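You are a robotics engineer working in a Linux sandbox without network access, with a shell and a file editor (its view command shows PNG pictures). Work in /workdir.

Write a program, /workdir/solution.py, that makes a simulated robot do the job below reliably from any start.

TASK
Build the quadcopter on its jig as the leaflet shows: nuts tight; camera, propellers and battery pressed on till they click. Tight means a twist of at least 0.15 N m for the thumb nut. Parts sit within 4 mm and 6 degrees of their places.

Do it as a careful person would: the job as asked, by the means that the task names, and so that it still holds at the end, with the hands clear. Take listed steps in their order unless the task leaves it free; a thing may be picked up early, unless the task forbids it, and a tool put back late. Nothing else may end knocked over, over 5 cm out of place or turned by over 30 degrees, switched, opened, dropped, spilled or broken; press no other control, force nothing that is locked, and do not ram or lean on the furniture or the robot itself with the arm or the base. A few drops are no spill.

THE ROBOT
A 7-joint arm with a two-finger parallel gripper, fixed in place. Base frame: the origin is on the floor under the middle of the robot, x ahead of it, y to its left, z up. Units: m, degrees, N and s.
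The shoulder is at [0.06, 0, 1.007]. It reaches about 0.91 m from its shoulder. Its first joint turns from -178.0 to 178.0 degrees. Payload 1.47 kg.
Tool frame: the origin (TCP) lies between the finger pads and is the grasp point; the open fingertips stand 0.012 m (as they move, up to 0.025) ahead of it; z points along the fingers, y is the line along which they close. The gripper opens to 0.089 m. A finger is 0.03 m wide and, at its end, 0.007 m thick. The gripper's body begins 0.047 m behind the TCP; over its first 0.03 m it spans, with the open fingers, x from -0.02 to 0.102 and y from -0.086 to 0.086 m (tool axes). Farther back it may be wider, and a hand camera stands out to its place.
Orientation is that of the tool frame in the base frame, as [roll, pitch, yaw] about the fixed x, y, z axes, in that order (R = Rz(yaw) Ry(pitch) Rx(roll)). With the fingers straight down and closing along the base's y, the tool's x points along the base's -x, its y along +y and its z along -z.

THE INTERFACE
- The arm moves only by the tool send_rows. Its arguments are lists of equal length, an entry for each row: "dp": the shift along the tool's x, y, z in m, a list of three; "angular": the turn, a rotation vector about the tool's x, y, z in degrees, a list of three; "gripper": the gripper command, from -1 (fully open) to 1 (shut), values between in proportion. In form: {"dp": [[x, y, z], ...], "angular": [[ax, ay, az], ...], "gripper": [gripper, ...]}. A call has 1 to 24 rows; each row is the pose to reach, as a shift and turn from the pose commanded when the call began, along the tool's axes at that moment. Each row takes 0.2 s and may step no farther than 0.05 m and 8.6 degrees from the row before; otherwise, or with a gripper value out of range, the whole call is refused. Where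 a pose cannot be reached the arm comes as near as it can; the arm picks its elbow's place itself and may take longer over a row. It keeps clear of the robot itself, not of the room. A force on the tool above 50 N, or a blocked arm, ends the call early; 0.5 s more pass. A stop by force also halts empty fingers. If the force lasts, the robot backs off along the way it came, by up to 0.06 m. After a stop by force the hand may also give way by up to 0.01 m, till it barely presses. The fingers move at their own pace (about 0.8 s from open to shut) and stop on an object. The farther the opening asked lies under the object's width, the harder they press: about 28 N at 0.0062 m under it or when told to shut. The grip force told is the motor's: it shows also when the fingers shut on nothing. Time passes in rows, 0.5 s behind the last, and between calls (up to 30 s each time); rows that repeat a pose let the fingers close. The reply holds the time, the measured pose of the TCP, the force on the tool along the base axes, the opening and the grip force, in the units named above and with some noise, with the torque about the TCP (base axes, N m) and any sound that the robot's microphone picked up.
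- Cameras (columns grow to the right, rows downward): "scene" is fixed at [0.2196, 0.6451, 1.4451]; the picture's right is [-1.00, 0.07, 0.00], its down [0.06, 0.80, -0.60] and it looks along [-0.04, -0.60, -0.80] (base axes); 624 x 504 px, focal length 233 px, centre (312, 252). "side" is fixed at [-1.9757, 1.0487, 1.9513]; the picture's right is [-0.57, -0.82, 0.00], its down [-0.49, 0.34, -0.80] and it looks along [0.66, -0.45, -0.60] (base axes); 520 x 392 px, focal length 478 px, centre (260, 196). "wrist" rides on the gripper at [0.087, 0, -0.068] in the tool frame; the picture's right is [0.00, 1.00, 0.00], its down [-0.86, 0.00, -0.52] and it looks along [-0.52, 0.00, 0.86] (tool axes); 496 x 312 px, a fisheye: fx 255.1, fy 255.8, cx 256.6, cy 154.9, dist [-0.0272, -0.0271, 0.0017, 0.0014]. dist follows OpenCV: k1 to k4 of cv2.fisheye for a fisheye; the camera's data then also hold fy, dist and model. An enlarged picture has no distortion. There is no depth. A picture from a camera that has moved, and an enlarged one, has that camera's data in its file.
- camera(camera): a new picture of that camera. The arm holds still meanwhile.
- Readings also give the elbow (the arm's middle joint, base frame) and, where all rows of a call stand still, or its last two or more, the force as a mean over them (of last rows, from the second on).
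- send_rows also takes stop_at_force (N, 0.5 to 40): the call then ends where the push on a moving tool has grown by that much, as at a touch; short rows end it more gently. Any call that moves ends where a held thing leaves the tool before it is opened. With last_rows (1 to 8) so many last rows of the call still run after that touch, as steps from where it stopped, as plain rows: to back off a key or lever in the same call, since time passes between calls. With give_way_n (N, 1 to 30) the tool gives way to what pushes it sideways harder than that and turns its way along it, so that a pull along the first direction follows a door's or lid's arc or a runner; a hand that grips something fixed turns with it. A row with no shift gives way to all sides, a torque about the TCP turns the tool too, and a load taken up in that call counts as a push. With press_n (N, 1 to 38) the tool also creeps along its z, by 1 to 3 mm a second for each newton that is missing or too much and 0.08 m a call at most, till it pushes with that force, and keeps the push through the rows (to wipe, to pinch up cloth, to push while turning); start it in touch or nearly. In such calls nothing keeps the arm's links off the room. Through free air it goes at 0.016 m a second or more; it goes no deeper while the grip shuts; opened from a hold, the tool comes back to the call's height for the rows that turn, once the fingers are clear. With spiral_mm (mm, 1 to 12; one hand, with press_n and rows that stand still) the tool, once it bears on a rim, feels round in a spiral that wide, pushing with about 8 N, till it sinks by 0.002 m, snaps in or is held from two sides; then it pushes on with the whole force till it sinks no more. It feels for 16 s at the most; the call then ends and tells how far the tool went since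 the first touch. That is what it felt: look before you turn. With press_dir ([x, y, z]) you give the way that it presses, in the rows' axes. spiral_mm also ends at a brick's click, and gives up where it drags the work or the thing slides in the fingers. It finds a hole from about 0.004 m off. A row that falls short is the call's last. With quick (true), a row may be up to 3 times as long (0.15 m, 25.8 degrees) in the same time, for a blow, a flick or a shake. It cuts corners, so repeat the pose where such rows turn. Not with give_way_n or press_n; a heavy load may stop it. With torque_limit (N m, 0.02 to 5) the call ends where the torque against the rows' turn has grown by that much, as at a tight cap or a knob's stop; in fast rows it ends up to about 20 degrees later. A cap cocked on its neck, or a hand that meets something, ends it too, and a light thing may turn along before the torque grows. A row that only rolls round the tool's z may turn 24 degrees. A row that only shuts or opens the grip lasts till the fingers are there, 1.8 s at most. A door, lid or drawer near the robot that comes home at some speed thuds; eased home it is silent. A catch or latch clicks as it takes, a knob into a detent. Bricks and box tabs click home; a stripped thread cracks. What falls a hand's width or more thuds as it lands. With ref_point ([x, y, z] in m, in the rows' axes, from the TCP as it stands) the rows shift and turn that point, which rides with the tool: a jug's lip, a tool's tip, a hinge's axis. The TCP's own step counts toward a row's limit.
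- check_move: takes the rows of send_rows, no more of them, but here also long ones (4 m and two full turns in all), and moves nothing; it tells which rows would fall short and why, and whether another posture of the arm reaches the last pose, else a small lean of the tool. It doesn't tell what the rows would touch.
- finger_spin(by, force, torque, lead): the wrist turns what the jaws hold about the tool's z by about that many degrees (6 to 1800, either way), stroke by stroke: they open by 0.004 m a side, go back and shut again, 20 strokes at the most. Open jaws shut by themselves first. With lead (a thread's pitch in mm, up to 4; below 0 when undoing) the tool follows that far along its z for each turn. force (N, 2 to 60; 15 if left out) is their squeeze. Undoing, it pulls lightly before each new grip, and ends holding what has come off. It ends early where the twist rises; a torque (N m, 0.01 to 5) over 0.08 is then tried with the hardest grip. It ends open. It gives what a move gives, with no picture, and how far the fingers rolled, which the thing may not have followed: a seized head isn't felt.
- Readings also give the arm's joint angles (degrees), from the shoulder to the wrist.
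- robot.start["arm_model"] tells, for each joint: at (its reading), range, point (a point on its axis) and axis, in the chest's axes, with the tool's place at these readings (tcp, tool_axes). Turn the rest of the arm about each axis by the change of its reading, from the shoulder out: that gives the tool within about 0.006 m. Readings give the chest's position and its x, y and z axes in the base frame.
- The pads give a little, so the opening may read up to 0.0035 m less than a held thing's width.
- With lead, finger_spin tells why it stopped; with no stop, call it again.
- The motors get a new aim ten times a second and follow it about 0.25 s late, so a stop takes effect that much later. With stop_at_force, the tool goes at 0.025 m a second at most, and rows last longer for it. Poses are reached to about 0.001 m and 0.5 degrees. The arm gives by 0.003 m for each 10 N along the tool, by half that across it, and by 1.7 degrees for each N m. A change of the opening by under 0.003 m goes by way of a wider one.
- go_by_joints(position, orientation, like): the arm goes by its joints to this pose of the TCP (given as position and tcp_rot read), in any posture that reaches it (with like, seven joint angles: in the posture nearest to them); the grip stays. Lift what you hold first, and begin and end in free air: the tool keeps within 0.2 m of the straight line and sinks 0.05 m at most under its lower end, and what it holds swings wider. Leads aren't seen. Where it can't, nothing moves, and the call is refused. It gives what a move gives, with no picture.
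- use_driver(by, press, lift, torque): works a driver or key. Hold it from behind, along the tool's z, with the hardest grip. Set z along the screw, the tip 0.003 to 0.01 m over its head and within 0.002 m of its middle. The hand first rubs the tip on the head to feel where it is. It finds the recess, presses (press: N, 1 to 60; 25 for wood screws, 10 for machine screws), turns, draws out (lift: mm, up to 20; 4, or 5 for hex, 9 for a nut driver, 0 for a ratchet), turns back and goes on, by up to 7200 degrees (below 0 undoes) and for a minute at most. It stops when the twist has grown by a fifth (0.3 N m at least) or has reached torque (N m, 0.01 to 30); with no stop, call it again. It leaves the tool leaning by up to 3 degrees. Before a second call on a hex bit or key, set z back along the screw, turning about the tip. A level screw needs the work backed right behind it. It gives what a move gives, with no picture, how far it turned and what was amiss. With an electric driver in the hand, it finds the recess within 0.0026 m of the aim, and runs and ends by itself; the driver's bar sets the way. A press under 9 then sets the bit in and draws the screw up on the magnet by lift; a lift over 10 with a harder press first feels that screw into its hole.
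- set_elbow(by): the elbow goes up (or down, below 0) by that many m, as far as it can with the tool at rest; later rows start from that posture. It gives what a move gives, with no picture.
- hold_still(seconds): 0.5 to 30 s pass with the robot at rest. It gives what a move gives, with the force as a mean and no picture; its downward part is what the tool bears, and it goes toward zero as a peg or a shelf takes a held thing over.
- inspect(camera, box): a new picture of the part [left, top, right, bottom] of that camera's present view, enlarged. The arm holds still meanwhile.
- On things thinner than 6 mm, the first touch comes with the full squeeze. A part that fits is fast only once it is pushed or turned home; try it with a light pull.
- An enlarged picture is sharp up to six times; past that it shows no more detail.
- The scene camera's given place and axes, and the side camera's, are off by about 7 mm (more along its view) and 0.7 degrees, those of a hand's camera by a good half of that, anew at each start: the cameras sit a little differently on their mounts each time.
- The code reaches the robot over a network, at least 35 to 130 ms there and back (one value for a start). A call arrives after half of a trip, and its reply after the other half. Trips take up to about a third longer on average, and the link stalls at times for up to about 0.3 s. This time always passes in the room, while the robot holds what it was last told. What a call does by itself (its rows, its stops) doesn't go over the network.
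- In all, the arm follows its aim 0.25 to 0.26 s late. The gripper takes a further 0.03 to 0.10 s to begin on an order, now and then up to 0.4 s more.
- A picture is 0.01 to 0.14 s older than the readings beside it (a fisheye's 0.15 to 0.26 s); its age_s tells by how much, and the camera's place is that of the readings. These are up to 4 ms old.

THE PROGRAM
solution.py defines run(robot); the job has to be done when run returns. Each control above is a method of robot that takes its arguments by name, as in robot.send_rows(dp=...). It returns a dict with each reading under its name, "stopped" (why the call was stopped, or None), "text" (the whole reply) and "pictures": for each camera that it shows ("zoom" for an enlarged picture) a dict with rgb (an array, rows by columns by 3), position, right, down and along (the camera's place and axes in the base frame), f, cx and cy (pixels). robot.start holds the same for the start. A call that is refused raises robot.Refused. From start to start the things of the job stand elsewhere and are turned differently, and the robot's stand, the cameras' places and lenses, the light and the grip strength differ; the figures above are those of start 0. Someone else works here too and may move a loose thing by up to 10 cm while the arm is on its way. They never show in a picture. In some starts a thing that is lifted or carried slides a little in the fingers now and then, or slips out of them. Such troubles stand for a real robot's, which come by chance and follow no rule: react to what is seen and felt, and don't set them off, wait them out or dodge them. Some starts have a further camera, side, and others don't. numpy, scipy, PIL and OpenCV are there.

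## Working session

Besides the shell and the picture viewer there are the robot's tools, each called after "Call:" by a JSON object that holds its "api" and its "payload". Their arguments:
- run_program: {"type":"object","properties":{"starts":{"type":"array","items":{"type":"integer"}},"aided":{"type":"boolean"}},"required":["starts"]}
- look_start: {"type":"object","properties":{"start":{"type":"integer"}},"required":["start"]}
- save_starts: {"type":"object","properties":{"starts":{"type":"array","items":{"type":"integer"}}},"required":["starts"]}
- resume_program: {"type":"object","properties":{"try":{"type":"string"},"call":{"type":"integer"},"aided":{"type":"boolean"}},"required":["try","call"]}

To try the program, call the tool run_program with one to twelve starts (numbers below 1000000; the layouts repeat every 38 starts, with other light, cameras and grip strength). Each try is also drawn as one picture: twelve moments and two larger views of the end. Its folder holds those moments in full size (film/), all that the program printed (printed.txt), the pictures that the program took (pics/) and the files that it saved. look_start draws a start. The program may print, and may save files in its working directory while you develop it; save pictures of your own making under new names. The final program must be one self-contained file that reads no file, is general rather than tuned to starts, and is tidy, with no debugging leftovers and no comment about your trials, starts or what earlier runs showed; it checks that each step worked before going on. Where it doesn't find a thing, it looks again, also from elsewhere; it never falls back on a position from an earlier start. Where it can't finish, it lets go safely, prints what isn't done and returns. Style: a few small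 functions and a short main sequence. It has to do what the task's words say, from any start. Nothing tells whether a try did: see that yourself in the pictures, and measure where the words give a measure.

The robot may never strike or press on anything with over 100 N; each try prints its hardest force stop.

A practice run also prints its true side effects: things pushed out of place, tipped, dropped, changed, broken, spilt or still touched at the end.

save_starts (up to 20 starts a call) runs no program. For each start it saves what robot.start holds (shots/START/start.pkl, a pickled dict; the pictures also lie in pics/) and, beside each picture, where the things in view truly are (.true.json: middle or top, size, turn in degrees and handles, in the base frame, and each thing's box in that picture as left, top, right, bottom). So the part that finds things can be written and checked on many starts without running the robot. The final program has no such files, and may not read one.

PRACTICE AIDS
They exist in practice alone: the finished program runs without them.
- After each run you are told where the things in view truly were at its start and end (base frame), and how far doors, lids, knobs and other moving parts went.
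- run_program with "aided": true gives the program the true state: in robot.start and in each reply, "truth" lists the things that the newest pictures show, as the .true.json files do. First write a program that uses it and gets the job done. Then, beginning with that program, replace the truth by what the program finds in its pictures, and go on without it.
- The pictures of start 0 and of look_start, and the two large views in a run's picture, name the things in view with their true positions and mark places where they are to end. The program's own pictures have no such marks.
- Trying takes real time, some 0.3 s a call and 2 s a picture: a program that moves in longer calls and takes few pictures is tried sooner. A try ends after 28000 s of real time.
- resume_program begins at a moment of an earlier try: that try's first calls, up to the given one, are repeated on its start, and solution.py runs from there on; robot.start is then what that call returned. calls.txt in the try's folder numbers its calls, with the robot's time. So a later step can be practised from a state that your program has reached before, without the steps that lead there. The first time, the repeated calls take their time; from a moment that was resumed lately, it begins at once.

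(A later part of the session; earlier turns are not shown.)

```bash
cd /workdir; cat src/f_grips.py src/g_hands.py
```

```text
# ---------------------------------------------------------------- choosing a grip

PITCHES = (0, *[s * p for p in (6, 12, 20, 28, 36, 45, 55, 68, 80, 90, 112, 126, 132, 145) for s in SIGNS])
ROLLS = (0, -7, 7, -15, 15, -25, 25)
PLAY = 4.0

# The tool's pose and the faces' in the part's frame, those faces, the part's goal, and how far above it the fingers let go.
Grip = namedtuple("Grip", "G frame faces goal drop merit")


def hand_gap(room, poses, width):
    """How far the hand stays over the room, with its fingers shut on this width or opened a little wider."""
    points = np.vstack([finger_points(width), finger_points(width + 2 * PLAY)])
    return np.minimum(room.near.gap(poses, points), room.wide.gap(poses, BODY_POINTS) - 4)


def ease(poses):
    """What it costs the arm to take these tool poses; infinite where it cannot."""
    fine, stretch, roll = posture(poses)
    cost = np.maximum(stretch - 600, 0) / 100 + np.maximum(np.abs(roll) - 150, 0) / 100 + tilt_of(poses @ FLIP) / 120
    return np.where(fine & (np.abs(roll) < 169) & (poses[..., 2, 2] < -0.4), cost, np.inf)


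def hold_on(faces, local):
    """How firmly the pads hold two faces, for tool poses in their frame; far below zero if they miss."""
    x, z = np.meshgrid(np.linspace(-0.5, 0.5, int(faces.length / 2) + 2) * faces.length,
                       np.linspace(-0.5, 0.5, int(faces.height / 1.5) + 2) * faces.height)
    merits = []
    for side in SIGNS:
        spots = carry(inv(local), np.column_stack([x.ravel(), np.full(x.size, side * faces.width / 2), z.ravel()]))
        inside = np.minimum(tip_reach(faces.width) - spots[..., 2], 15 - np.abs(spots[..., 0]))
        bite, area = inside.max(1), np.clip(inside - 0.5, 0, 1).mean(1) * faces.length * faces.height
        merits.append(np.where(bite > 1.9, 0.5 * np.log(np.clip(bite, 1, 7)) + 0.1 * np.log(np.clip(area, 1, 40)), -9))
    return np.minimum(*merits)


@functools.cache
def grip_table(kind, faces):
    """Tool poses on two faces, as deep as the part's own shape allows: the faces' frames, the poses in them, merits."""
    sides = (0, -5, 5, -10, 10) if faces.length < 10 else (0,)
    heading, pitch, roll, side = np.array(list(itertools.product(faces.headings, PITCHES, ROLLS, sides)), float).T
    frames = pose(faces.middle, np.outer(heading, UP))
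    depth = min(faces.height / 2 + faces.past, 11) - tip_reach(faces.width)
    local = (FLIP @ pose(turn=np.outer(pitch, (0, 1, 0))) @ pose(turn=np.outer(roll, (1, 0, 0)))
             @ pose(np.outer(side, (1, 0, 0)) + UP * depth))
    back = np.zeros(len(local), np.float32)
    for chunk in np.array_split(np.arange(len(local)), len(local) // 500 + 1):
        x, y, z = np.moveaxis(carry(inv(frames[chunk] @ local[chunk]), kind.shape.skin), -1, 0)
        slack = 0.8 + np.abs(np.sin(np.radians(roll[chunk, None]))) * faces.height / 2
        fingers = (np.abs(x) < 17) & (np.abs(y) > faces.width / 2 + slack) & (np.abs(y) < faces.width / 2 + PLAY + 13)
        limits = np.where(fingers, tip_reach(faces.width) + 1, np.where((np.abs(x) < 26) & (np.abs(y) < 64), -43, -70))
        back[chunk] = np.maximum((limits - z).max(1), 0)
    local = local @ pose(-np.outer(back, UP))
    merit = faces.merit - np.abs(pitch) / 100 - np.abs(roll) / 30 - np.abs(side) / 30
    usable = hold_on(faces, local) > 0
    return frames[usable], local[usable], merit[usable]


def backed_off(local, tools, room, width, spare=0.0):
    """The grips drawn back along the fingers till the hand is free of the room, and the gaps that are left."""
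    for _ in range(2):
        back = np.clip(-hand_gap(room, tools, width) - spare, 0, 30) / -tools[:, 2, 2]
        local, tools = local @ pose(-np.outer(back, UP)), tools @ pose(-np.outer(back, UP))
    return local, hand_gap(room, tools, width)


def suits(step, G):
    """Which tool poses, in the part's frame, can do this step: level ones, in line with what has to be pushed."""
    spot, within = step.near
    upright = G[..., 2, 2] < {"screw": -0.999, "click": -0.92, None: -0.5}[step.fix]
    return upright & (np.abs(G[..., 2, 1]) < 0.01) & (np.linalg.norm(carry(G, (0, 0, 20))[..., :2] - (spot, 0), axis=-1) < within)


def best_grip_on(faces, thing, goals, costs, room, step):
    """The best grip on these faces that takes the thing to one of the goals."""
    frames, local, merit = grip_table(thing.kind, faces)
    merit = merit - ease(thing.T @ frames @ local)
    keep, most = np.flatnonzero(np.isfinite(merit) & (step is None or suits(step, frames @ local))), step.drop if step else 1
    keep = keep[np.argsort(-merit[keep])[:3000]]
    if not len(keep):
        return None
    frames, local, merit = frames[keep], local[keep], merit[keep]
    local, gap = backed_off(local, thing.T @ frames @ local, room, faces.width)
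    hold = np.where(gap > -0.5, hold_on(faces, local), -9)
    keep = np.flatnonzero(hold > 0)
    pairs = (merit + hold)[keep, None] - costs - ease(goals @ (frames @ local)[keep, None])
    order = np.argsort(-pairs.ravel())[:min(np.isfinite(pairs).sum(), 6000)]
    for start in range(0, len(order), 600):
        k, goal = np.unravel_index(order[start:start + 600], pairs.shape)
        rest, k = pairs[k, goal] - hold[keep[k]], keep[k]
        final, gap = backed_off(local[k], goals[goal] @ frames[k] @ local[k], room, faces.width, most)
        drop, firm = np.maximum(-gap, 0), hold_on(faces, final)
        tools = thing.T @ frames[k] @ final
        free = np.min([hand_gap(room, tools @ at(z=-back), faces.width) for back in (0, 8, 20)], 0) > -0.5
        total = np.where(free & (drop < most + 0.5) & (firm > 0), rest + firm - drop / 25, -np.inf)
        best = np.argmax(total)
        if np.isfinite(total[best]):
            frame = frames[k[best]]
            return Grip(frame @ final[best], frame, faces, goals[goal[best]], min(drop[best], most), total[best])
    return None


def best_grip(thing, goals, costs, room, step=None):
    grips = [best_grip_on(faces, thing, goals, costs, room, step) for faces in thing.kind.faces]
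    return max(filter(None, grips), key=lambda grip: grip.merit, default=None)


def parking_places(thing, scene, count=24):
    """Level, free places within easy reach for the thing to stand upright, and what each costs."""
    relief = scene.relief(thing).with_things(scene.finished)
    high, low = relief.widened(13), Relief(relief.frame, cv2.erode(relief.heights, np.ones((11, 11))))
    spots, _ = grid_points(relief.frame, GRID[1], 12)
    reach = np.linalg.norm((spots - SHOULDER)[:, :2], axis=1)
    spots = spots[(reach > 300) & (reach < 640) & (np.abs(carry(inv(scene.jig.T), spots)[:, 1]) < 380)
                  & (high.under(spots) < scene.table + 7) & (low.under(spots) > scene.table - 1)
                  & (scene.no_parking.under(spots) < scene.table + 20)
                  & (scene.clear.widened(25).under(spots) < scene.table + 1)]
    spots[:, 2] = relief.under(spots)
    turns = pose(turn=np.outer(np.arange(0, 360, 30), UP)) @ at(*-thing.shape.middle[:2])
    poses = (pose(spots)[:, None] @ turns).reshape(-1, 4, 4)
    points = carry(poses, thing.shape.skin[::max(len(thing.shape.skin) // 60, 1)] * [1, 1, 0])
    level = ((high.under(points).max(1) - low.under(points).min(1) < 1)
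             & (scene.no_parking.under(points).max(1) < scene.table + 20))
    poses, points = poses[level], points[level]
    middles = points.mean(1)
    costs = (np.linalg.norm(middles - thing.middle, axis=1) / 1000 + RANDOM.random(len(poses)) * 0.1
             + 0.3 * (relief.widened(24).under(points).max(1) > middles[:, 2] + 7)
             + np.abs(np.linalg.norm((middles - SHOULDER)[:, :2], axis=1) - 470) / 1000)
    best = np.argsort(costs)[:count]
    return poses[best], costs[best]


def or_leaning(kind, goals, costs):
    """These parking places, and the same with the part let go at a lean from which it rights itself."""
    leans = pose(turn=[(0, 0, 0), *[(s * kind.rights * share, 0, 0) for s in SIGNS for share in (0.6, 1)],
                       *[(0, s * min(kind.rights, 15), 0) for s in SIGNS]])
    leans = shifted(leans, np.outer(-carry(leans, kind.shape.corners)[..., 2].min(1), UP))
    return (goals[:, None] @ leans).reshape(-1, 4, 4), (costs[:, None] + tilt_of(leans) / 35).ravel()


def parking_grip(thing, scene, *without):
    """The best grip that takes the thing to a parking place, were these other things not there."""
    places, room = parking_places(thing, scene), scene.room(thing, *without)
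    return (best_grip(thing, *places, room)
            or best_grip(thing, *or_leaning(thing.kind, *places), room))


# ---------------------------------------------------------------- looking

def viewpoints(point, far, centred):
    """Tool poses from which the hand camera sees the point from this far, and its lines of sight."""
    offsets = [(0, -3)] if centred else itertools.product((-17, 0, 17), (-14, -3))
    heading, pitch, right, down = np.array([(h, p, *o) for o in offsets for h in ALL_ROUND for p in range(-20, 46, 8)], float).T
    tools = pointing_down(heading) @ pose(turn=np.outer(pitch, (0, 1, 0)))
    rays = unit(np.column_stack([np.tan(np.radians(right)), np.tan(np.radians(down)), np.ones(len(right))]))
    cameras = tools @ HAND_CAMERA
    rays = np.einsum("nij,nj->ni", cameras[:, :3, :3], rays)
    return shifted(tools, point - rays * far - cameras[:, :3, 3]), rays


def angle_to(rays, way):
    return np.degrees(np.arccos(np.clip(rays @ way, -1, 1)))


class Eyes:
    """The hand camera, and the scene that it has found."""

    def __init__(self, arm):
        self.arm, self.scene, self.gains = arm, None, None

    def snap(self, point, half, holding=False):
        """A view of what lies within half of the point, from where the hand is."""
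        camera = self.arm.T @ self.arm.mount
        picture = self.arm.picture(point + half * np.array([[a, b, 0] for a, b in CORNERS]) @ camera[:3, :3].T)
        view = View(picture, camera, white_balance(picture) if self.gains is None else self.gains)
        view.in_front = [(finger_solids(self.arm.opening), self.arm.T)]
        if not holding:
            view.hidden |= view.mask(*view.in_front[0])
        return view

    def look(self, point, half, far, slant=0, beside=None, roll=None, centred=False):
        """Go where the point is seen at this slant, or from beside another view, and take a view."""
        room = self.scene.room()
        tools, rays = viewpoints(point, far, centred)
        fine, stretch, rolls = posture(tools)
        cost = (np.abs(rolls - (posture(self.arm.T)[2] if roll is None else roll)) / 6 + np.abs(angle_to(rays, -UP) - slant)
                + np.linalg.norm((tools - self.arm.T)[:, :3, 3], axis=1) / 45 + np.maximum(stretch - 600, 0) / 10)
        if beside:
            cost += 2 * np.abs(angle_to(rays, unit(point - beside.eye)) - 35)
        usable = np.flatnonzero(fine & (np.abs(rolls) < 165))
        usable = usable[room.wide.gap(tools[usable], np.vstack([BODY_POINTS, finger_points(FULL_OPEN)])) > 12]
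        self.arm.aim_fingers(FULL_OPEN)
        for k in usable[np.argsort(cost[usable])][:8]:
            if self.arm.route(tools[k], room):
                self.arm.travel(tools[k], room)
                return self.snap(point, half)
        return None

    def two_looks(self, point, half):
        far = max(185, 1.9 * half)
        first = self.look(point, half, far, 10) or self.look(point, half, 1.5 * far, 20)
        return list(filter(None, [first, first and self.look(point, half, far, 30, beside=first)]))

    def overview(self):
        """Find the jig from the fixed camera, go over it, and return its pose and a wide view of the bench."""
        for attempt in range(6):
            picture = self.arm.robot.camera(camera="scene")["pictures"]["scene"]
            jig, score = find_jig(View(picture, camera_pose(picture), white_balance(picture)))
            if score < 0.5:
                jig, score = find_jig(self.snap(carry(self.arm.T @ HAND_CAMERA, (0, 0, 400)), 600))
            if score > 0.5:
                tools, rays = viewpoints(jig[:3, 3], 480, True)
                fine, _, rolls = posture(tools)
                self.arm.unfold(tools[np.argmin(angle_to(rays, -UP) + np.abs(rolls) / 6 + 999 * ~fine)])
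                wide = self.snap(jig[:3, 3], 700)
                jig, score = find_jig(wide)
                if score > 0.5:
                    self.gains = wide.gains
                    return jig, wide
            inward = (SHOULDER - self.arm.T[:3, 3]) * [0.15, 0.15, 0] * (attempt < 2)
            self.arm.line(shifted(self.arm.T, inward))
            self.arm.line(shifted(pointing_down(bearing(self.arm.T[:3, 3]) + 50 * attempt - 130), self.arm.T[:3, 3]), rest=2)
        raise Trouble("the jig was not found")

    def calibrate(self, wide):
        """Fit the jig and the camera's place on the hand to views from all round, and return them."""
        jig = self.scene.jig
        views = [self.look(jig.middle, 115, far, slant, roll=roll, centred=True) for roll, slant, far in
                 ((0, 5, 300), (-70, 42, 200), (-140, 12, 190), (-140, 48, 250), (-60, 5, 180), (0, 48, 210),
                  (60, 5, 180), (140, 48, 250), (140, 12, 190), (70, 42, 200))]
        views = list(filter(None, views))
        before = views[0].T.copy()
        jig.T, _ = refine(JIG.shape, jig.T, views, LEVEL, reaches=(30, 22, 16))
        jig.T, found = refine(JIG.shape, jig.T, views, LEVEL, reaches=(16, 12, 10, 7, 5, 4, 3, 3, 2, 2, 2), mount=5)
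        if found < 0.3:
            raise Trouble("the jig could not be measured")
        correction = inv(before) @ views[0].T
        self.arm.mount, wide.T[:] = self.arm.mount @ correction, wide.T @ correction
        return views

    def tiles(self):
        """Views that cover the bench around the jig."""
        spots = [carry(self.scene.jig.T, (x, y * way, 0)) for x, way in ((140, 1), (-30, -1), (-215, 1))
                 for y in range(-360, 361, 180)]
        return list(filter(None, [self.look(spot, 160, 330, centred=True) for spot in spots
                                  if self.scene.clear.under(spot) < self.scene.table + 50]))

    def survey(self):
        """Find the jig, the cards, the surroundings and the loose parts."""
        jig, wide = self.overview()
        self.scene = Scene(jig, [wide])
        views, jig = self.calibrate(wide)[:1], self.scene.jig.T
        wides = [wide, *filter(None, [self.look(carry(jig, (60, 230 * side, 0)), 480, 430, centred=True) for side in SIGNS])]
        self.scene = Scene(jig, wides)
        views += self.tiles()
        self.scene = Scene(jig, wides + views)
        self.scene.update(views)
        self.scene.chart(wides + views)
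        self.scene.forget_clutter()

    def study(self, thing):
        """Measure the thing and its neighbours from close by; the views, or None if it is not there."""
        for _ in range(3):
            middle = thing.middle
            views = self.two_looks(middle, thing.shape.radius + 42)
            self.scene.update(views, afresh=thing)
            if thing not in self.scene.things:
                return None
            if np.linalg.norm(thing.middle - middle) < 25:
                return views
        return None

    def find(self, kind, thing=None):
        """A loose part of this kind, freshly measured, and the views of it; looks round for it if need be."""
        for attempt in range(5):
            if thing not in self.scene.things:
                thing = min(self.scene.loose(kind), key=self.scene.burden, default=None)
            if thing:
                views = self.study(thing)
                if views:
                    return thing, views
                self.scene.update(self.two_looks(thing.middle, 150 + 10 * attempt))
            else:
                self.scene.update(self.tiles())
        raise Trouble(f"no {kind.name} was found")


# ---------------------------------------------------------------- handling

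STROKE = 150


def squared(faces):
    """The frame of two faces, in the tool's, once the pads have pressed them flat against themselves."""
    axis = np.cross(faces[:3, 1] * np.sign(faces[1, 1]), (0, 1, 0))
    return pose(faces[:3, 3], unit(axis) * math.degrees(math.asin(np.linalg.norm(axis)))) @ shifted(faces, -faces[:3, 3])


class Hands:
    """Picks parts up and puts them down, by eye and by touch."""

    def __init__(self, arm, eyes):
        self.arm, self.eyes = arm, eyes
        self.thing = self.grip = self.held = self.width = None

    @property
    def scene(self):
        return self.eyes.scene

    @property
    def part(self):
        """The pose of the part that is held."""
        return self.arm.T @ self.held

    def height_over(self, goal):
        """How high the spot where the part is held stands over its place at the goal."""
        return (carry(self.part, self.grip.frame[:3, 3]) - carry(goal, self.grip.frame[:3, 3]))[2]

    def feel_to(self, tool, force=4.0):
        """Go slowly to the tool pose or to a touch, and tell how much of the way is left."""
        self.arm.line(tool, step=1.6, stop_at_force=force)
        return (inv(self.arm.T) @ tool)[2, 3] / max(-tool[2, 2], 0.5)

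    def pick(self, thing, grip, views):
        arm, scene = self.arm, self.scene
        arm.aim_fingers(grip.faces.width + 2 * PLAY)
        arm.travel(thing.T @ grip.G @ at(z=-32), scene.room())
        if not scene.confirm(thing, views, self.eyes.snap(thing.middle, thing.shape.radius + 15)):
            raise Trouble(f"the {thing.kind.name} has moved")
        tool = thing.T @ grip.G
        arm.creep(tool @ at(z=-14), 2, stop_at_force=5)
        if self.feel_to(tool) > 2.5:
            arm.line(arm.T @ at(z=-30))
            raise Trouble(f"the fingers met something at the {thing.kind.name}")
        arm.fingers(0)
        if not -4.5 < arm.opening - grip.faces.width < 2.5:
            self.let_go(grip.faces.width)
            raise Trouble(f"the {thing.kind.name} was not caught")
        faces = inv(grip.G) @ grip.frame
        faces = shifted(faces, (inv(arm.T) @ thing.T @ grip.frame - faces)[:3, 3] * [1, 0, 1])
        self.thing, self.grip, self.width = thing, grip, arm.opening
        self.held = (squared(faces) if grip.faces.height > 7 else faces) @ inv(grip.frame)
        scene.things.remove(thing)
        arm.line(shifted(arm.T, 12 * UP), step=4)

    def let_go(self, width=0):
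        self.arm.fingers(max(width, self.arm.opening) + 2 * PLAY)
        self.arm.line(self.arm.T @ at(z=-14), step=5)
        self.arm.line(shifted(self.arm.T, 18 * UP), rest=1)
        self.thing = None

    def check_hold(self):
        if self.arm.opening < self.width - max(2.5, 0.2 * self.width) or self.arm.opening < 1:
            name, self.thing = self.thing.kind.name, None
            raise Trouble(f"the {name} slipped out of the fingers")

    def measure_held(self):
        """Measure how the part sits between the fingers, and tell how far it has slid there."""
        shape, expected = self.thing.shape, self.part
        view = self.eyes.snap(carry(expected, shape.middle), shape.radius + 14, holding=True)
        pads = carry(expected, self.grip.frame[:3, 3])
        sight = unit(pads - view.eye)
        fit = functools.partial(refine, shape, views=[view], pivot=from_axes(
            np.cross(self.arm.T[:3, 1], sight), self.arm.T[:3, 1], sight, pads))
        T, found = fit(expected, spread=(0.5, 0.3, 0.2, 1, 1.5, 0.7), reaches=(7, 5, 3, 2))
        slid, best = max((fit(shifted(expected, -down * UP), spread=(5, 0.6, 2, 6, 8, 4), reaches=(24, 16, 10, 7, 5, 3, 2))
                          for down in (0, 7)), key=lambda f: f[1])
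        self.fits = (T, found), (slid, best)
        seen = np.linalg.norm(view.project(shape.skin, slid) - view.project(shape.skin, T), axis=1).mean()
        if best > found + 0.08 and seen / view.f * np.linalg.norm(pads - view.eye) > 0.6:
            T = slid
        self.held = inv(self.arm.T) @ T
        return np.linalg.norm(carry(T, self.grip.frame[:3, 3]) - pads)

    def bring(self, goal, above):
        """Carry the part to stand still this far over its goal, and tell how far it slid on the way."""
        load = carry(self.held, self.thing.shape.skin)
        try:
            self.arm.travel(shifted(goal, above * UP) @ inv(self.held), self.scene.room(), load)
        finally:
            self.check_hold()
        return self.measure_held()

    def place_for_held(self):
        """The best parking place that the part can be taken to as it is held."""
        self.thing.T = self.part
        goals, costs = or_leaning(self.thing.kind, *parking_places(self.thing, self.scene, 150))
        tools = goals @ inv(self.held)
        costs = costs + ease(tools) + np.maximum(-hand_gap(self.scene.room(), tools, round(self.width)), 0) / 3
        if not np.isfinite(costs).any():
            raise Trouble(f"there is no place to put the {self.thing.kind.name} down")
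        return goals[np.argmin(costs)]

    def set_down(self, goal=None):
        """Put the part down on a free place, or on another if it meets something there."""
        thing = self.thing
        for attempt in range(3):
            goal = self.place_for_held() if attempt or goal is None else goal
            self.bring(goal, 14)
            self.feel_to(shifted(goal, -3 * UP) @ inv(self.held), 2.5)
            if self.height_over(goal) < 3.5:
                break
            self.scene.avoid(carry(goal, thing.shape.skin))
        thing.T, thing.parked = at(*goal[:3, 3], bearing(goal[:3, 0])), True
        self.let_go()
        self.scene.things.append(thing)

    def insert(self, goal, step):
        """Lower the part into its seat; it stays in the fingers."""
        arm, name = self.arm, step.kind.name
        slid = self.bring(goal, step.guided + 7)
        for attempt in range(3):
            if slid > (1.5 if step.kind.shape.radius < 20 else 5):
                raise Trouble(f"the {name} slid in the fingers")
            tool = goal @ inv(self.held)
            arm.line(shifted(tool, (step.guided + 7) * UP), rest=1)
            arm.creep(shifted(tool, (step.guided + 2) * UP))
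            for _ in range(3):
                self.feel_to(shifted(tool, (self.grip.drop or -1.5) * UP), 7)
                if self.height_over(goal) <= max(step.snug, self.grip.drop + 2):
                    break
                arm.hold(press_n=8, spiral_mm=2 + attempt, press_dir=arm.down)
                self.check_hold()
                found = (self.part @ self.grip.frame - goal @ self.grip.frame)[:3, 3]
                if found[2] > step.guided - 2 or np.linalg.norm(found[:2]) > 3.2:
                    break
                tool = shifted(goal @ inv(self.held), found * [1, 1, 0])
                arm.line(shifted(tool, found[2] * UP))
            self.check_hold()
            if self.height_over(goal) <= max(step.snug, self.grip.drop + 2) and distance(tool, shifted(arm.T, -self.height_over(goal) * UP)) < 3:
                return
            arm.line(shifted(arm.T, (step.guided + 7 - self.height_over(goal)) * UP), step=4, rest=2)
            slid = self.measure_held()
        raise Trouble(f"the {name} does not go into its seat")

    def click(self):
        """Press the part home till it clicks."""
        for force in (9, 15, 24, 0):
            if self.arm.sounds and self.arm.sounds[-1][0] != "pop":
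                return
            if force:
                self.feel_to(shifted(self.arm.T, -(4 + force / 3) * UP), force)
        raise Trouble(f"the {self.thing.kind.name} does not click")

    def screw(self, goal):
        """Run the nut down its post, stroke by stroke, and tighten it."""
        arm = self.arm
        for stroke in range(14):
            stopped = arm.roll(STROKE - arm.wrist, 23, press_n=4, torque_limit=0.1) if arm.wrist < STROKE - 20 else None
            print_dev('height', self.height_over(goal), (arm.T - goal)[:2, 3], arm.wrist)
            arm.hold(3, press_n=1)
            for _ in range(12 if stopped else 0):
                arm.roll(4, 2)
                print_dev('twist', arm.twist, arm.wrist)
                if abs(arm.twist) > 0.24:
                    return
            height = max(self.height_over(goal), 0)
            arm.fingers(self.width + 2 * PLAY)
            arm.roll(-STROKE - arm.wrist, 23)
            arm.line(shifted(pointing_down(bearing(arm.T[:3, 0])), (shifted(goal, height * UP) @ inv(self.held))[:3, 3]), rest=1)
            arm.fingers(0)
            self.check_hold()
        raise Trouble("the nut does not get tight")
```

```bash
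cd /workdir; cat src/e_bench.py src/h_job.py
```

```text
# ---------------------------------------------------------------- what lies on the bench

LEVEL = (20, 20, 20, 0.01, 0.01, 20)
FLAT = (20, 20, 0.3, 0.01, 0.01, 20)
SEATED = (2, 2, 0.8, 0.1, 0.1, 3)
FREE = (5, 5, 3, 8, 8, 20)
CLEAR_FIT, FAIR_FIT, POOR_FIT = 0.77, 0.64, 0.52
GRID = at(-520, -800), (900, 1400)


def on_plane(view, pixels, height):
    rays = view.rays(pixels)
    return view.eye + rays * ((height - view.eye[2]) / np.minimum(rays[:, 2], -0.05))[:, None]


def grid_points(frame, size, step):
    x, y = np.mgrid[0:size[0]:step, 0:size[1]:step]
    return carry(frame, np.column_stack([x.ravel(), y.ravel(), np.zeros(x.size)])), x.shape


def find_jig(view):
    """The jig's likeliest pose in one picture of the bench, and its score."""
    planes = view.unexplained([])
    pixels = key_pixels(JIG, planes)
    if len(pixels) < 20:
        return None, 0

    def anywhere_below_the_shoulder(spots):
        return SHOULDER[2] - RANDOM.uniform(220, 320, len(spots))

    poses = [T for _, T in best_guesses(JIG, view, planes, pixels, anywhere_below_the_shoulder, 40000)]
    poses += [T @ at(16, 0, 0, 180) for T in poses]
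    score = functools.partial(likeness, JIG.shape, view=view, planes=planes)
    return max((climb(score, T, JIG.shape.middle, view.eye, 5, (4, 0, 0, 0.6), 14) for T in poses), key=lambda r: r[1])


def find_cards(views, jig):
    """The cards that lie on both sides of the jig: their rectangles best part tan from bench top."""
    best = {}
    for yaw in range(-15, 16, 3):
        frame = jig @ at(z=-2, yaw=yaw) @ at(-350, -550)
        points, size = grid_points(frame, (700, 1100), 3)
        tan, count = np.zeros((2, len(points)), np.float32)
        for view in views:
            cells, shown = view.cells(view.project(points)), view.shows(points)
            tan += shown * (view.planes[COLOURS.index("tan")][cells] / 255 - view.planes[COLOURS.index("table")][cells] / 255)
            count += shown
        for kind, side in itertools.product(CARDS, SIGNS):
            inside = np.pad(np.ones(((kind.shape.high - kind.shape.low)[:2] / 3).round().astype(int), np.float32), 5)
            template = (2 * inside - 1) * (1 - cv2.erode(inside, np.ones((15, 15))))
            fits = cv2.matchTemplate((tan / np.maximum(count, 1)).reshape(size), template, cv2.TM_CCORR)
            fits *= side * np.linspace(-1, 1, fits.shape[1]) > 0
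            x, y = 3 * (np.unravel_index(fits.argmax(), fits.shape) + (np.array(template.shape) - 1) / 2)
            found = fits.max() / np.abs(template).sum(), kind, frame @ at(x, y, -6)
            best[kind, side] = max(best.get((kind, side), found), found, key=lambda b: b[0])
    pair = max(([best[key] for key in zip(CARDS, sides)] for sides in (SIGNS, SIGNS[::-1])), key=lambda p: p[0][0] + p[1][0])
    return [Thing(kind, refine(kind.shape, T, views, FLAT)[0], loose=False) for fit, kind, T in pair if fit > 0.4]


def table_mask(views, frame, things):
    """Which cells of a 2 mm grid show bare bench top, which mostly card, and which may be hidden by known things."""
    points, size = grid_points(frame, GRID[1], 2)
    bare, covered = np.zeros((2, len(points)), bool)
    tan = np.zeros(len(points))
    for view in views:
        cells, shown = view.cells(view.project(points)), view.shows(points)
        table = (view.planes[COLOURS.index("table")] > 100).astype(np.uint8)
        bare |= shown & (cv2.morphologyEx(table, cv2.MORPH_OPEN, np.ones((3, 3)))[cells] > 0)
        tan += shown * (view.planes[COLOURS.index("tan")][cells] - 128.0)
        for thing in things:
            if view.shows(thing.skin).any():
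                covered |= shown & view.mask(thing.shape.solids, thing.T, 3)[cells]
    _, labels, stats, _ = cv2.connectedComponentsWithStats(bare.reshape(size).astype(np.uint8))
    return np.isin(labels, 1 + np.flatnonzero(stats[1:, 4] > 300)), tan.reshape(size) > 0, covered.reshape(size)


def surroundings(views, jig, things):
    """The bench top, a wall just past its edges but for the front one, and all else that stands on it, as a relief."""
    frame = jig @ at(z=-8) @ GRID[0]
    bare, tan, covered = table_mask(views, frame, things)
    outline = cv2.approxPolyDP(cv2.convexHull(cv2.findNonZero(bare.astype(np.uint8))), 2, True)
    top = cv2.fillConvexPoly(np.zeros(bare.shape, np.uint8), outline, 1) > 0
    strange = cv2.morphologyEx((top & ~bare & ~covered).astype(np.uint8), cv2.MORPH_OPEN, np.ones((4, 4)))
    upright = cv2.morphologyEx(strange, cv2.MORPH_OPEN, cv2.getStructuringElement(cv2.MORPH_ELLIPSE, (45, 45)))
    upright = cv2.dilate(upright, np.ones((35, 35))) * strange
    foreign = cv2.morphologyEx((tan & ~covered).astype(np.uint8), cv2.MORPH_OPEN, np.ones((7, 7)))
    foreign = cv2.morphologyEx(foreign, cv2.MORPH_CLOSE, np.ones((21, 21))) * strange
    heights = 30 * strange + 10 * foreign + np.minimum(5 * np.cumsum(upright[::-1], 0)[::-1], 290) * upright
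    last = np.flatnonzero(top.sum(1) > 0.8 * top.sum(1).max())[-1]
    front = (np.arange(len(top))[:, None] > last) & top[last]
    skirting = cv2.dilate(top.astype(np.uint8), np.ones((15, 15))) > 0
    heights = np.where(top, heights, np.where(front | skirting, -200, 1500)).astype(np.float32)
    return Relief(frame, cv2.resize(heights, GRID[1][::-1], interpolation=cv2.INTER_NEAREST))


class Scene:
    """The fixtures and parts that have been found, and the room around them."""

    def __init__(self, jig, views):
        self.jig = Thing(JIG, jig, loose=False)
        self.things = [self.jig, *find_cards(views, jig)]
        self.table = jig[2, 3] - 8
        self.chart(views)

    def chart(self, views):
        self.backdrop = surroundings(views, self.jig.T, self.things)
        standing = self.backdrop.heights > 35
        self.clear = Relief(self.backdrop.frame, cv2.erode(standing.astype(np.float32), np.ones((21, 21))) * 999
                            + (cv2.dilate(self.backdrop.heights, np.ones((41, 41))) < -100) * np.float32(999))
        self.bare = Relief(self.backdrop.frame, np.zeros_like(self.backdrop.heights))
        self.reserve()

    def reserve(self):
        """Chart where the quadcopter will stand, with room for the fingers, and where no part is to be parked."""
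        self.finished = [Thing(step.kind, self.jig.T @ ON_JIG @ step.seat, loose=False) for step in STEPS]
        self.workplace = self.bare.with_things(self.finished).widened(18)
        self.no_parking = self.workplace.widened(16)

    def loose(self, kind=None):
        return [t for t in self.things if t.loose and kind in (None, t.kind)]

    def missing(self, kind):
        return sum(step.kind is kind for step in STEPS) - sum(t.kind is kind for t in self.things)

    def relief(self, *without):
        return self.backdrop.with_things([t for t in self.things if t not in without])

    def room(self, *without):
        return Room(self.relief(*without), carry(self.jig.T, (20, 0, -8)))

    def forget_clutter(self):
        """Drop the small unexplained spots from the chart: they are loose parts, or their shadows."""
        heights = self.backdrop.heights
        large = cv2.dilate((heights > 35).astype(np.uint8), np.ones((61, 61))) > 0
        heights[(heights == 30) & ~large] = 0

    def avoid(self, points):
        """Keep away from here when parking: something is there that has not been seen."""
        self.no_parking.heights[self.no_parking.cells(carry(self.no_parking.into, points))] = 999
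        self.no_parking = self.no_parking.widened(2)

    def in_the_way(self):
        """The loose parts that lie where the quadcopter or the fingers around it will be, the highest first."""
        things = [t for t in self.loose() if self.workplace.under(t.skin).max() > self.table + 1]
        return sorted(things, key=lambda t: -t.skin[:, 2].mean())

    def neighbours(self, thing, within=40):
        """The other loose parts near this one, the nearest first."""
        gaps = {t: cKDTree(t.skin[:, :2]).query(thing.skin[:, :2])[0].min() for t in self.loose() if t is not thing}
        return sorted((t for t in gaps if gaps[t] < within), key=gaps.get)

    def lying_on(self, thing):
        """A loose part that lies across this one, if there is any."""
        own = self.bare.with_things([thing]).heights
        for other in self.neighbours(thing, 8):
            theirs = self.bare.with_things([other]).heights
            both = (own > 0) & (theirs > 0)
            if both.sum() > 12 and np.median((theirs - own)[both]) > 0:
                return other
        return None

    def burden(self, thing):
        """How awkward the thing is to get at."""
        return (50 * bool(self.lying_on(thing)) + 10 * len(self.neighbours(thing, 12)) + tilt_of(thing.T)
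                + 60 * thing.tries - 300 * (thing in self.in_the_way()))

    def confirm(self, thing, views, view):
        """Whether a last view from close by still shows the thing in its place; if so, it is measured with that view too."""
        T, found = refine(thing.shape, thing.T, [view], (1, 1, 1, 1, 1, 1), self.around(thing), reaches=(8, 5, 3))
        if found < 0.35 or thing.kind.apart(T, thing.T) > 2.5:
            return False
        thing.T, _ = refine(thing.shape, thing.T, [view, *views], FREE, self.around(thing), reaches=(5, 3, 2))
        return True

    def seated(self, thing, views):
        """Whether the views show the thing lying flat in the seat where it is thought to be; if so, it is measured there."""
        fit = functools.partial(refine, thing.shape, views=views, others=self.around(thing))
        T, found = fit(thing.T, spread=SEATED, reaches=(10, 7, 5, 3, 2))
        rival = max(fit(shifted(thing.T, lift * UP), spread=FREE)[1] for lift in (0, 4))
        self.check = T, found, rival
        if found < max(0.5, rival - 0.12) or thing.kind.apart(T, thing.T) > 2.4:
            return False
        thing.T = shifted(T, (thing.T - T)[:3, 3] * UP)
        return True

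    def around(self, thing):
        """What may hide a part of this thing."""
        return [(t.shape.solids, t.T) for t in self.things if t is not thing and t.kind not in CARDS
                and np.linalg.norm(t.middle - thing.middle) < t.shape.radius + thing.shape.radius + 20]

    def settle(self, thing, views, planes, ground, size):
        """Move the thing to where it fits the views best, and tell how well it fits there."""
        kind, points = thing.kind, thing.shape.skin[::max(len(thing.shape.skin) // 120, 1)]

        def looks(poses):
            return np.mean([likeness(kind.shape, poses, view, planes[view]) for view in views], 0)

        def odds(poses):
            gap = ground.gap(poses, points)
            return -kind.unrest(poses) - 0.01 * np.clip(-gap - 1, 0, 12) - 0.003 * np.maximum(gap - 1, 0)

        if size:
            thing.T, _ = climb(lambda T: looks(T) + odds(T), thing.T, kind.shape.middle, views[0].eye, size, (2, 3, 3, 2), 11)
        thing.T, found = refine(kind.shape, thing.T, views, FREE, self.around(thing))
        if len(kind.twins) > 2 and 20 < tilt_of(thing.T) < 160:
            thing.T = thing.T @ at(yaw=bearing(thing.T[2]) - 90)
        fits = np.array([looks(thing.T[None])[0], found])
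        return (np.sum(fits - 0.7 * np.maximum(fits - (0.85, 0.75), 0)) + odds(thing.T[None])[0]) / 1.6

    @staticmethod
    def views_of(thing, views, least=0.0):
        """Up to three of the views that show the most of this thing."""
        shares = np.array([view.shows(thing.skin).mean() for view in views])
        ranks = shares - [0.02 * np.linalg.norm((thing.middle - view.eye)[:2]) / 100 for view in views]
        return [views[k] for k in np.argsort(-ranks)[:3] if shares[k] >= max(0.8 * shares.max(), least)]

    def search(self, kind, views, ground, least_area=25):
        """The likeliest thing of this kind in what the views leave unexplained, and how well it fits."""
        planes, guessed = {view: view.unexplained(self.things) for view in views}, []
        for view in views:
            scale = (view.eye[2] - self.table) / view.f
            pixels = key_pixels(kind, planes[view], 2 * (kind.shape.radius / scale) ** 2)
            spots = on_plane(view, pixels, self.table + 8)
            off = [np.linalg.norm((spots - v.eye)[:, :2], axis=1) + 999 * ~v.shows(spots) for v in views]
            screened = np.max([self.clear.under(on_plane(view, pixels, self.table + z)) for z in (8, 60, 120)], 0)
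            pixels = pixels[(np.argmin(off, 0) == views.index(view)) & (screened < self.table + 1)]
            area = len(pixels) * scale ** 2
            if area > least_area:
                count = int(np.clip(area * 8, 4000, 30000))
                guessed += best_guesses(kind, view, planes[view], pixels, ground.under, count)
        best = None, 0
        for score, T in sorted(guessed, key=lambda g: -g[0])[:7]:
            if score > max(0.3, best[1] - 0.3):
                for other in kind.alike:
                    thing = Thing(kind, T @ other)
                    fit = self.settle(thing, self.views_of(thing, views), planes, ground, 3)
                    best = max(best, (thing, fit), key=lambda b: b[1])
        return best

    def measure(self, thing, views, ground, afresh):
        """Fit a loose part to the views anew, or forget it if they show that it has gone."""
        self.things.remove(thing)
        planes = {view: view.unexplained(self.things) for view in views}
        trials = [Thing(thing.kind, thing.T) for _ in range(2)]
        fits = [(self.settle(t, views, planes, ground, size), t) for t, size in zip(trials, (0, 3))]
        if afresh:
            other, fit = self.search(thing.kind, views, ground)
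            fits += [(fit - 0.002 * np.linalg.norm(other.middle - thing.middle), other)] if other else []
        fit, best = max(fits, key=lambda f: f[0])
        if fit > POOR_FIT:
            thing.T, thing.fit = best.T, fit
            self.things.append(thing)

    def discover(self, kind, views, ground, bar):
        """Note one more thing of this kind if the views show it; with none missing, one out of view was moved here."""
        unseen = [t for t in self.loose(kind) if not self.views_of(t, views, 0.75)]
        if not self.missing(kind) and not (unseen and kind.key in HUES and bar == CLEAR_FIT):
            return False
        thing, fit = self.search(kind, views, ground, 25 if self.missing(kind) else 70)
        if fit < bar:
            return False
        if not self.missing(kind):
            self.things.remove(min(unseen, key=lambda t: distance(t.T, thing.T)))
        thing.fit = fit
        self.things.append(thing)
        return True

    def update(self, views, afresh=None, bars=(CLEAR_FIT, FAIR_FIT)):
        """Measure the loose parts in these views, and look for further ones, the plain cases first."""
        ground = self.bare.with_things([t for t in self.things if not t.loose])
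        ground.heights = cv2.morphologyEx(ground.heights, cv2.MORPH_OPEN, np.ones((7, 7)))
        for thing in sorted(self.loose(), key=lambda t: t is afresh) if views else ():
            seeing = self.views_of(thing, views, 0.5 if thing is afresh else 0.75)
            if seeing:
                self.measure(thing, seeing, ground, thing is afresh)
        for bar, kind in itertools.product(bars, SEARCH_ORDER) if views else ():
            for _ in range(2):
                if not self.discover(kind, views, ground, bar):
                    break



# ---------------------------------------------------------------- the job

class Job:
    """The leaflet's steps, and the clearing up that they need."""

    def __init__(self, robot):
        self.arm = Arm(robot)
        self.eyes = Eyes(self.arm)
        self.hands = Hands(self.arm, self.eyes)
        self.built = []

    @property
    def scene(self):
        return self.eyes.scene

    def seat(self, step):
        """Where the step's part belongs, going by the part that carries it."""
        if step.host is None:
            return self.scene.jig.T @ ON_JIG
        return self.built[step.host].T @ inv(STEPS[step.host].seat) @ step.seat

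    def park(self, thing, views, depth=0):
        """Stand a loose part on a free place, or first one that keeps the fingers from it."""
        upper = self.scene.lying_on(thing)
        if upper and depth < 3:
            return self.park(*self.eyes.find(upper.kind, upper), depth + 1)
        grip = parking_grip(thing, self.scene)
        if grip:
            self.hands.pick(thing, grip, views)
            return self.hands.set_down(grip.goal)
        for other in self.scene.neighbours(thing) if depth < 3 else ():
            if parking_grip(thing, self.scene, other):
                return self.park(*self.eyes.find(other.kind, other), depth + 1)
        raise Trouble(f"the fingers cannot get at the {thing.kind.name}")

    def clear_jig(self, step):
        """Park the parts that lie in the way, but for one that this step can take straight from there."""
        for _ in range(12):
            things = sorted((t for t in self.scene.in_the_way() if t.tries < 3), key=lambda t: (t.kind is step.kind, t.tries))
            if not things or (len(things) == 1 and things[0].kind is step.kind):
                return
            thing, views = self.eyes.find(things[0].kind, things[0])
            if thing in self.scene.in_the_way():
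                thing.tries += 1
                self.park(thing, views)
                thing.tries -= 1

    def inspect_seat(self, thing, goal):
        """Look whether the part sits in its seat; if it does not, it is a loose part again."""
        thing.T = goal
        self.scene.things.append(thing)
        if not self.scene.seated(thing, self.eyes.two_looks(thing.middle, thing.shape.radius + 15)):
            raise Trouble(f"the {thing.kind.name} is not in its seat")
        thing.loose = False
        self.built.append(thing)

    def fit(self, step):
        """Try to bring the step's part to its seat; it may only get as far as a better place to take it from."""
        thing, views = self.eyes.find(step.kind)
        goals = self.seat(step) @ step.kind.twins
        grip = best_grip(thing, goals, np.zeros(len(goals)), self.scene.room(thing), step)
        thing.tries += 1
        if self.scene.lying_on(thing) or not grip or (grip.merit < 0.2 and not thing.parked):
            self.park(thing, views)
            thing.tries -= 1
            return
        self.hands.pick(thing, grip, views)
        self.arm.sounds.clear()
        self.hands.insert(grip.goal, step)
        if step.fix == "click":
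            self.hands.click()
        if step.fix == "screw":
            self.hands.screw(grip.goal)
        self.hands.let_go()
        self.inspect_seat(thing, grip.goal)

    def recover(self):
        """After a mishap, put down what is still held."""
        if self.hands.thing:
            self.hands.set_down()

    def do(self, step):
        done = len(self.built)
        for _ in range(10):
            try:
                self.recover()
                self.clear_jig(step)
                self.fit(step)
            except Trouble as trouble:
                print(trouble)
            if len(self.built) > done:
                return
        raise Trouble(f"the {step.kind.name} could not be fitted")


def run(robot):
    job = Job(robot)
    job.eyes.survey()
    for step in STEPS:
        job.do(step)
```

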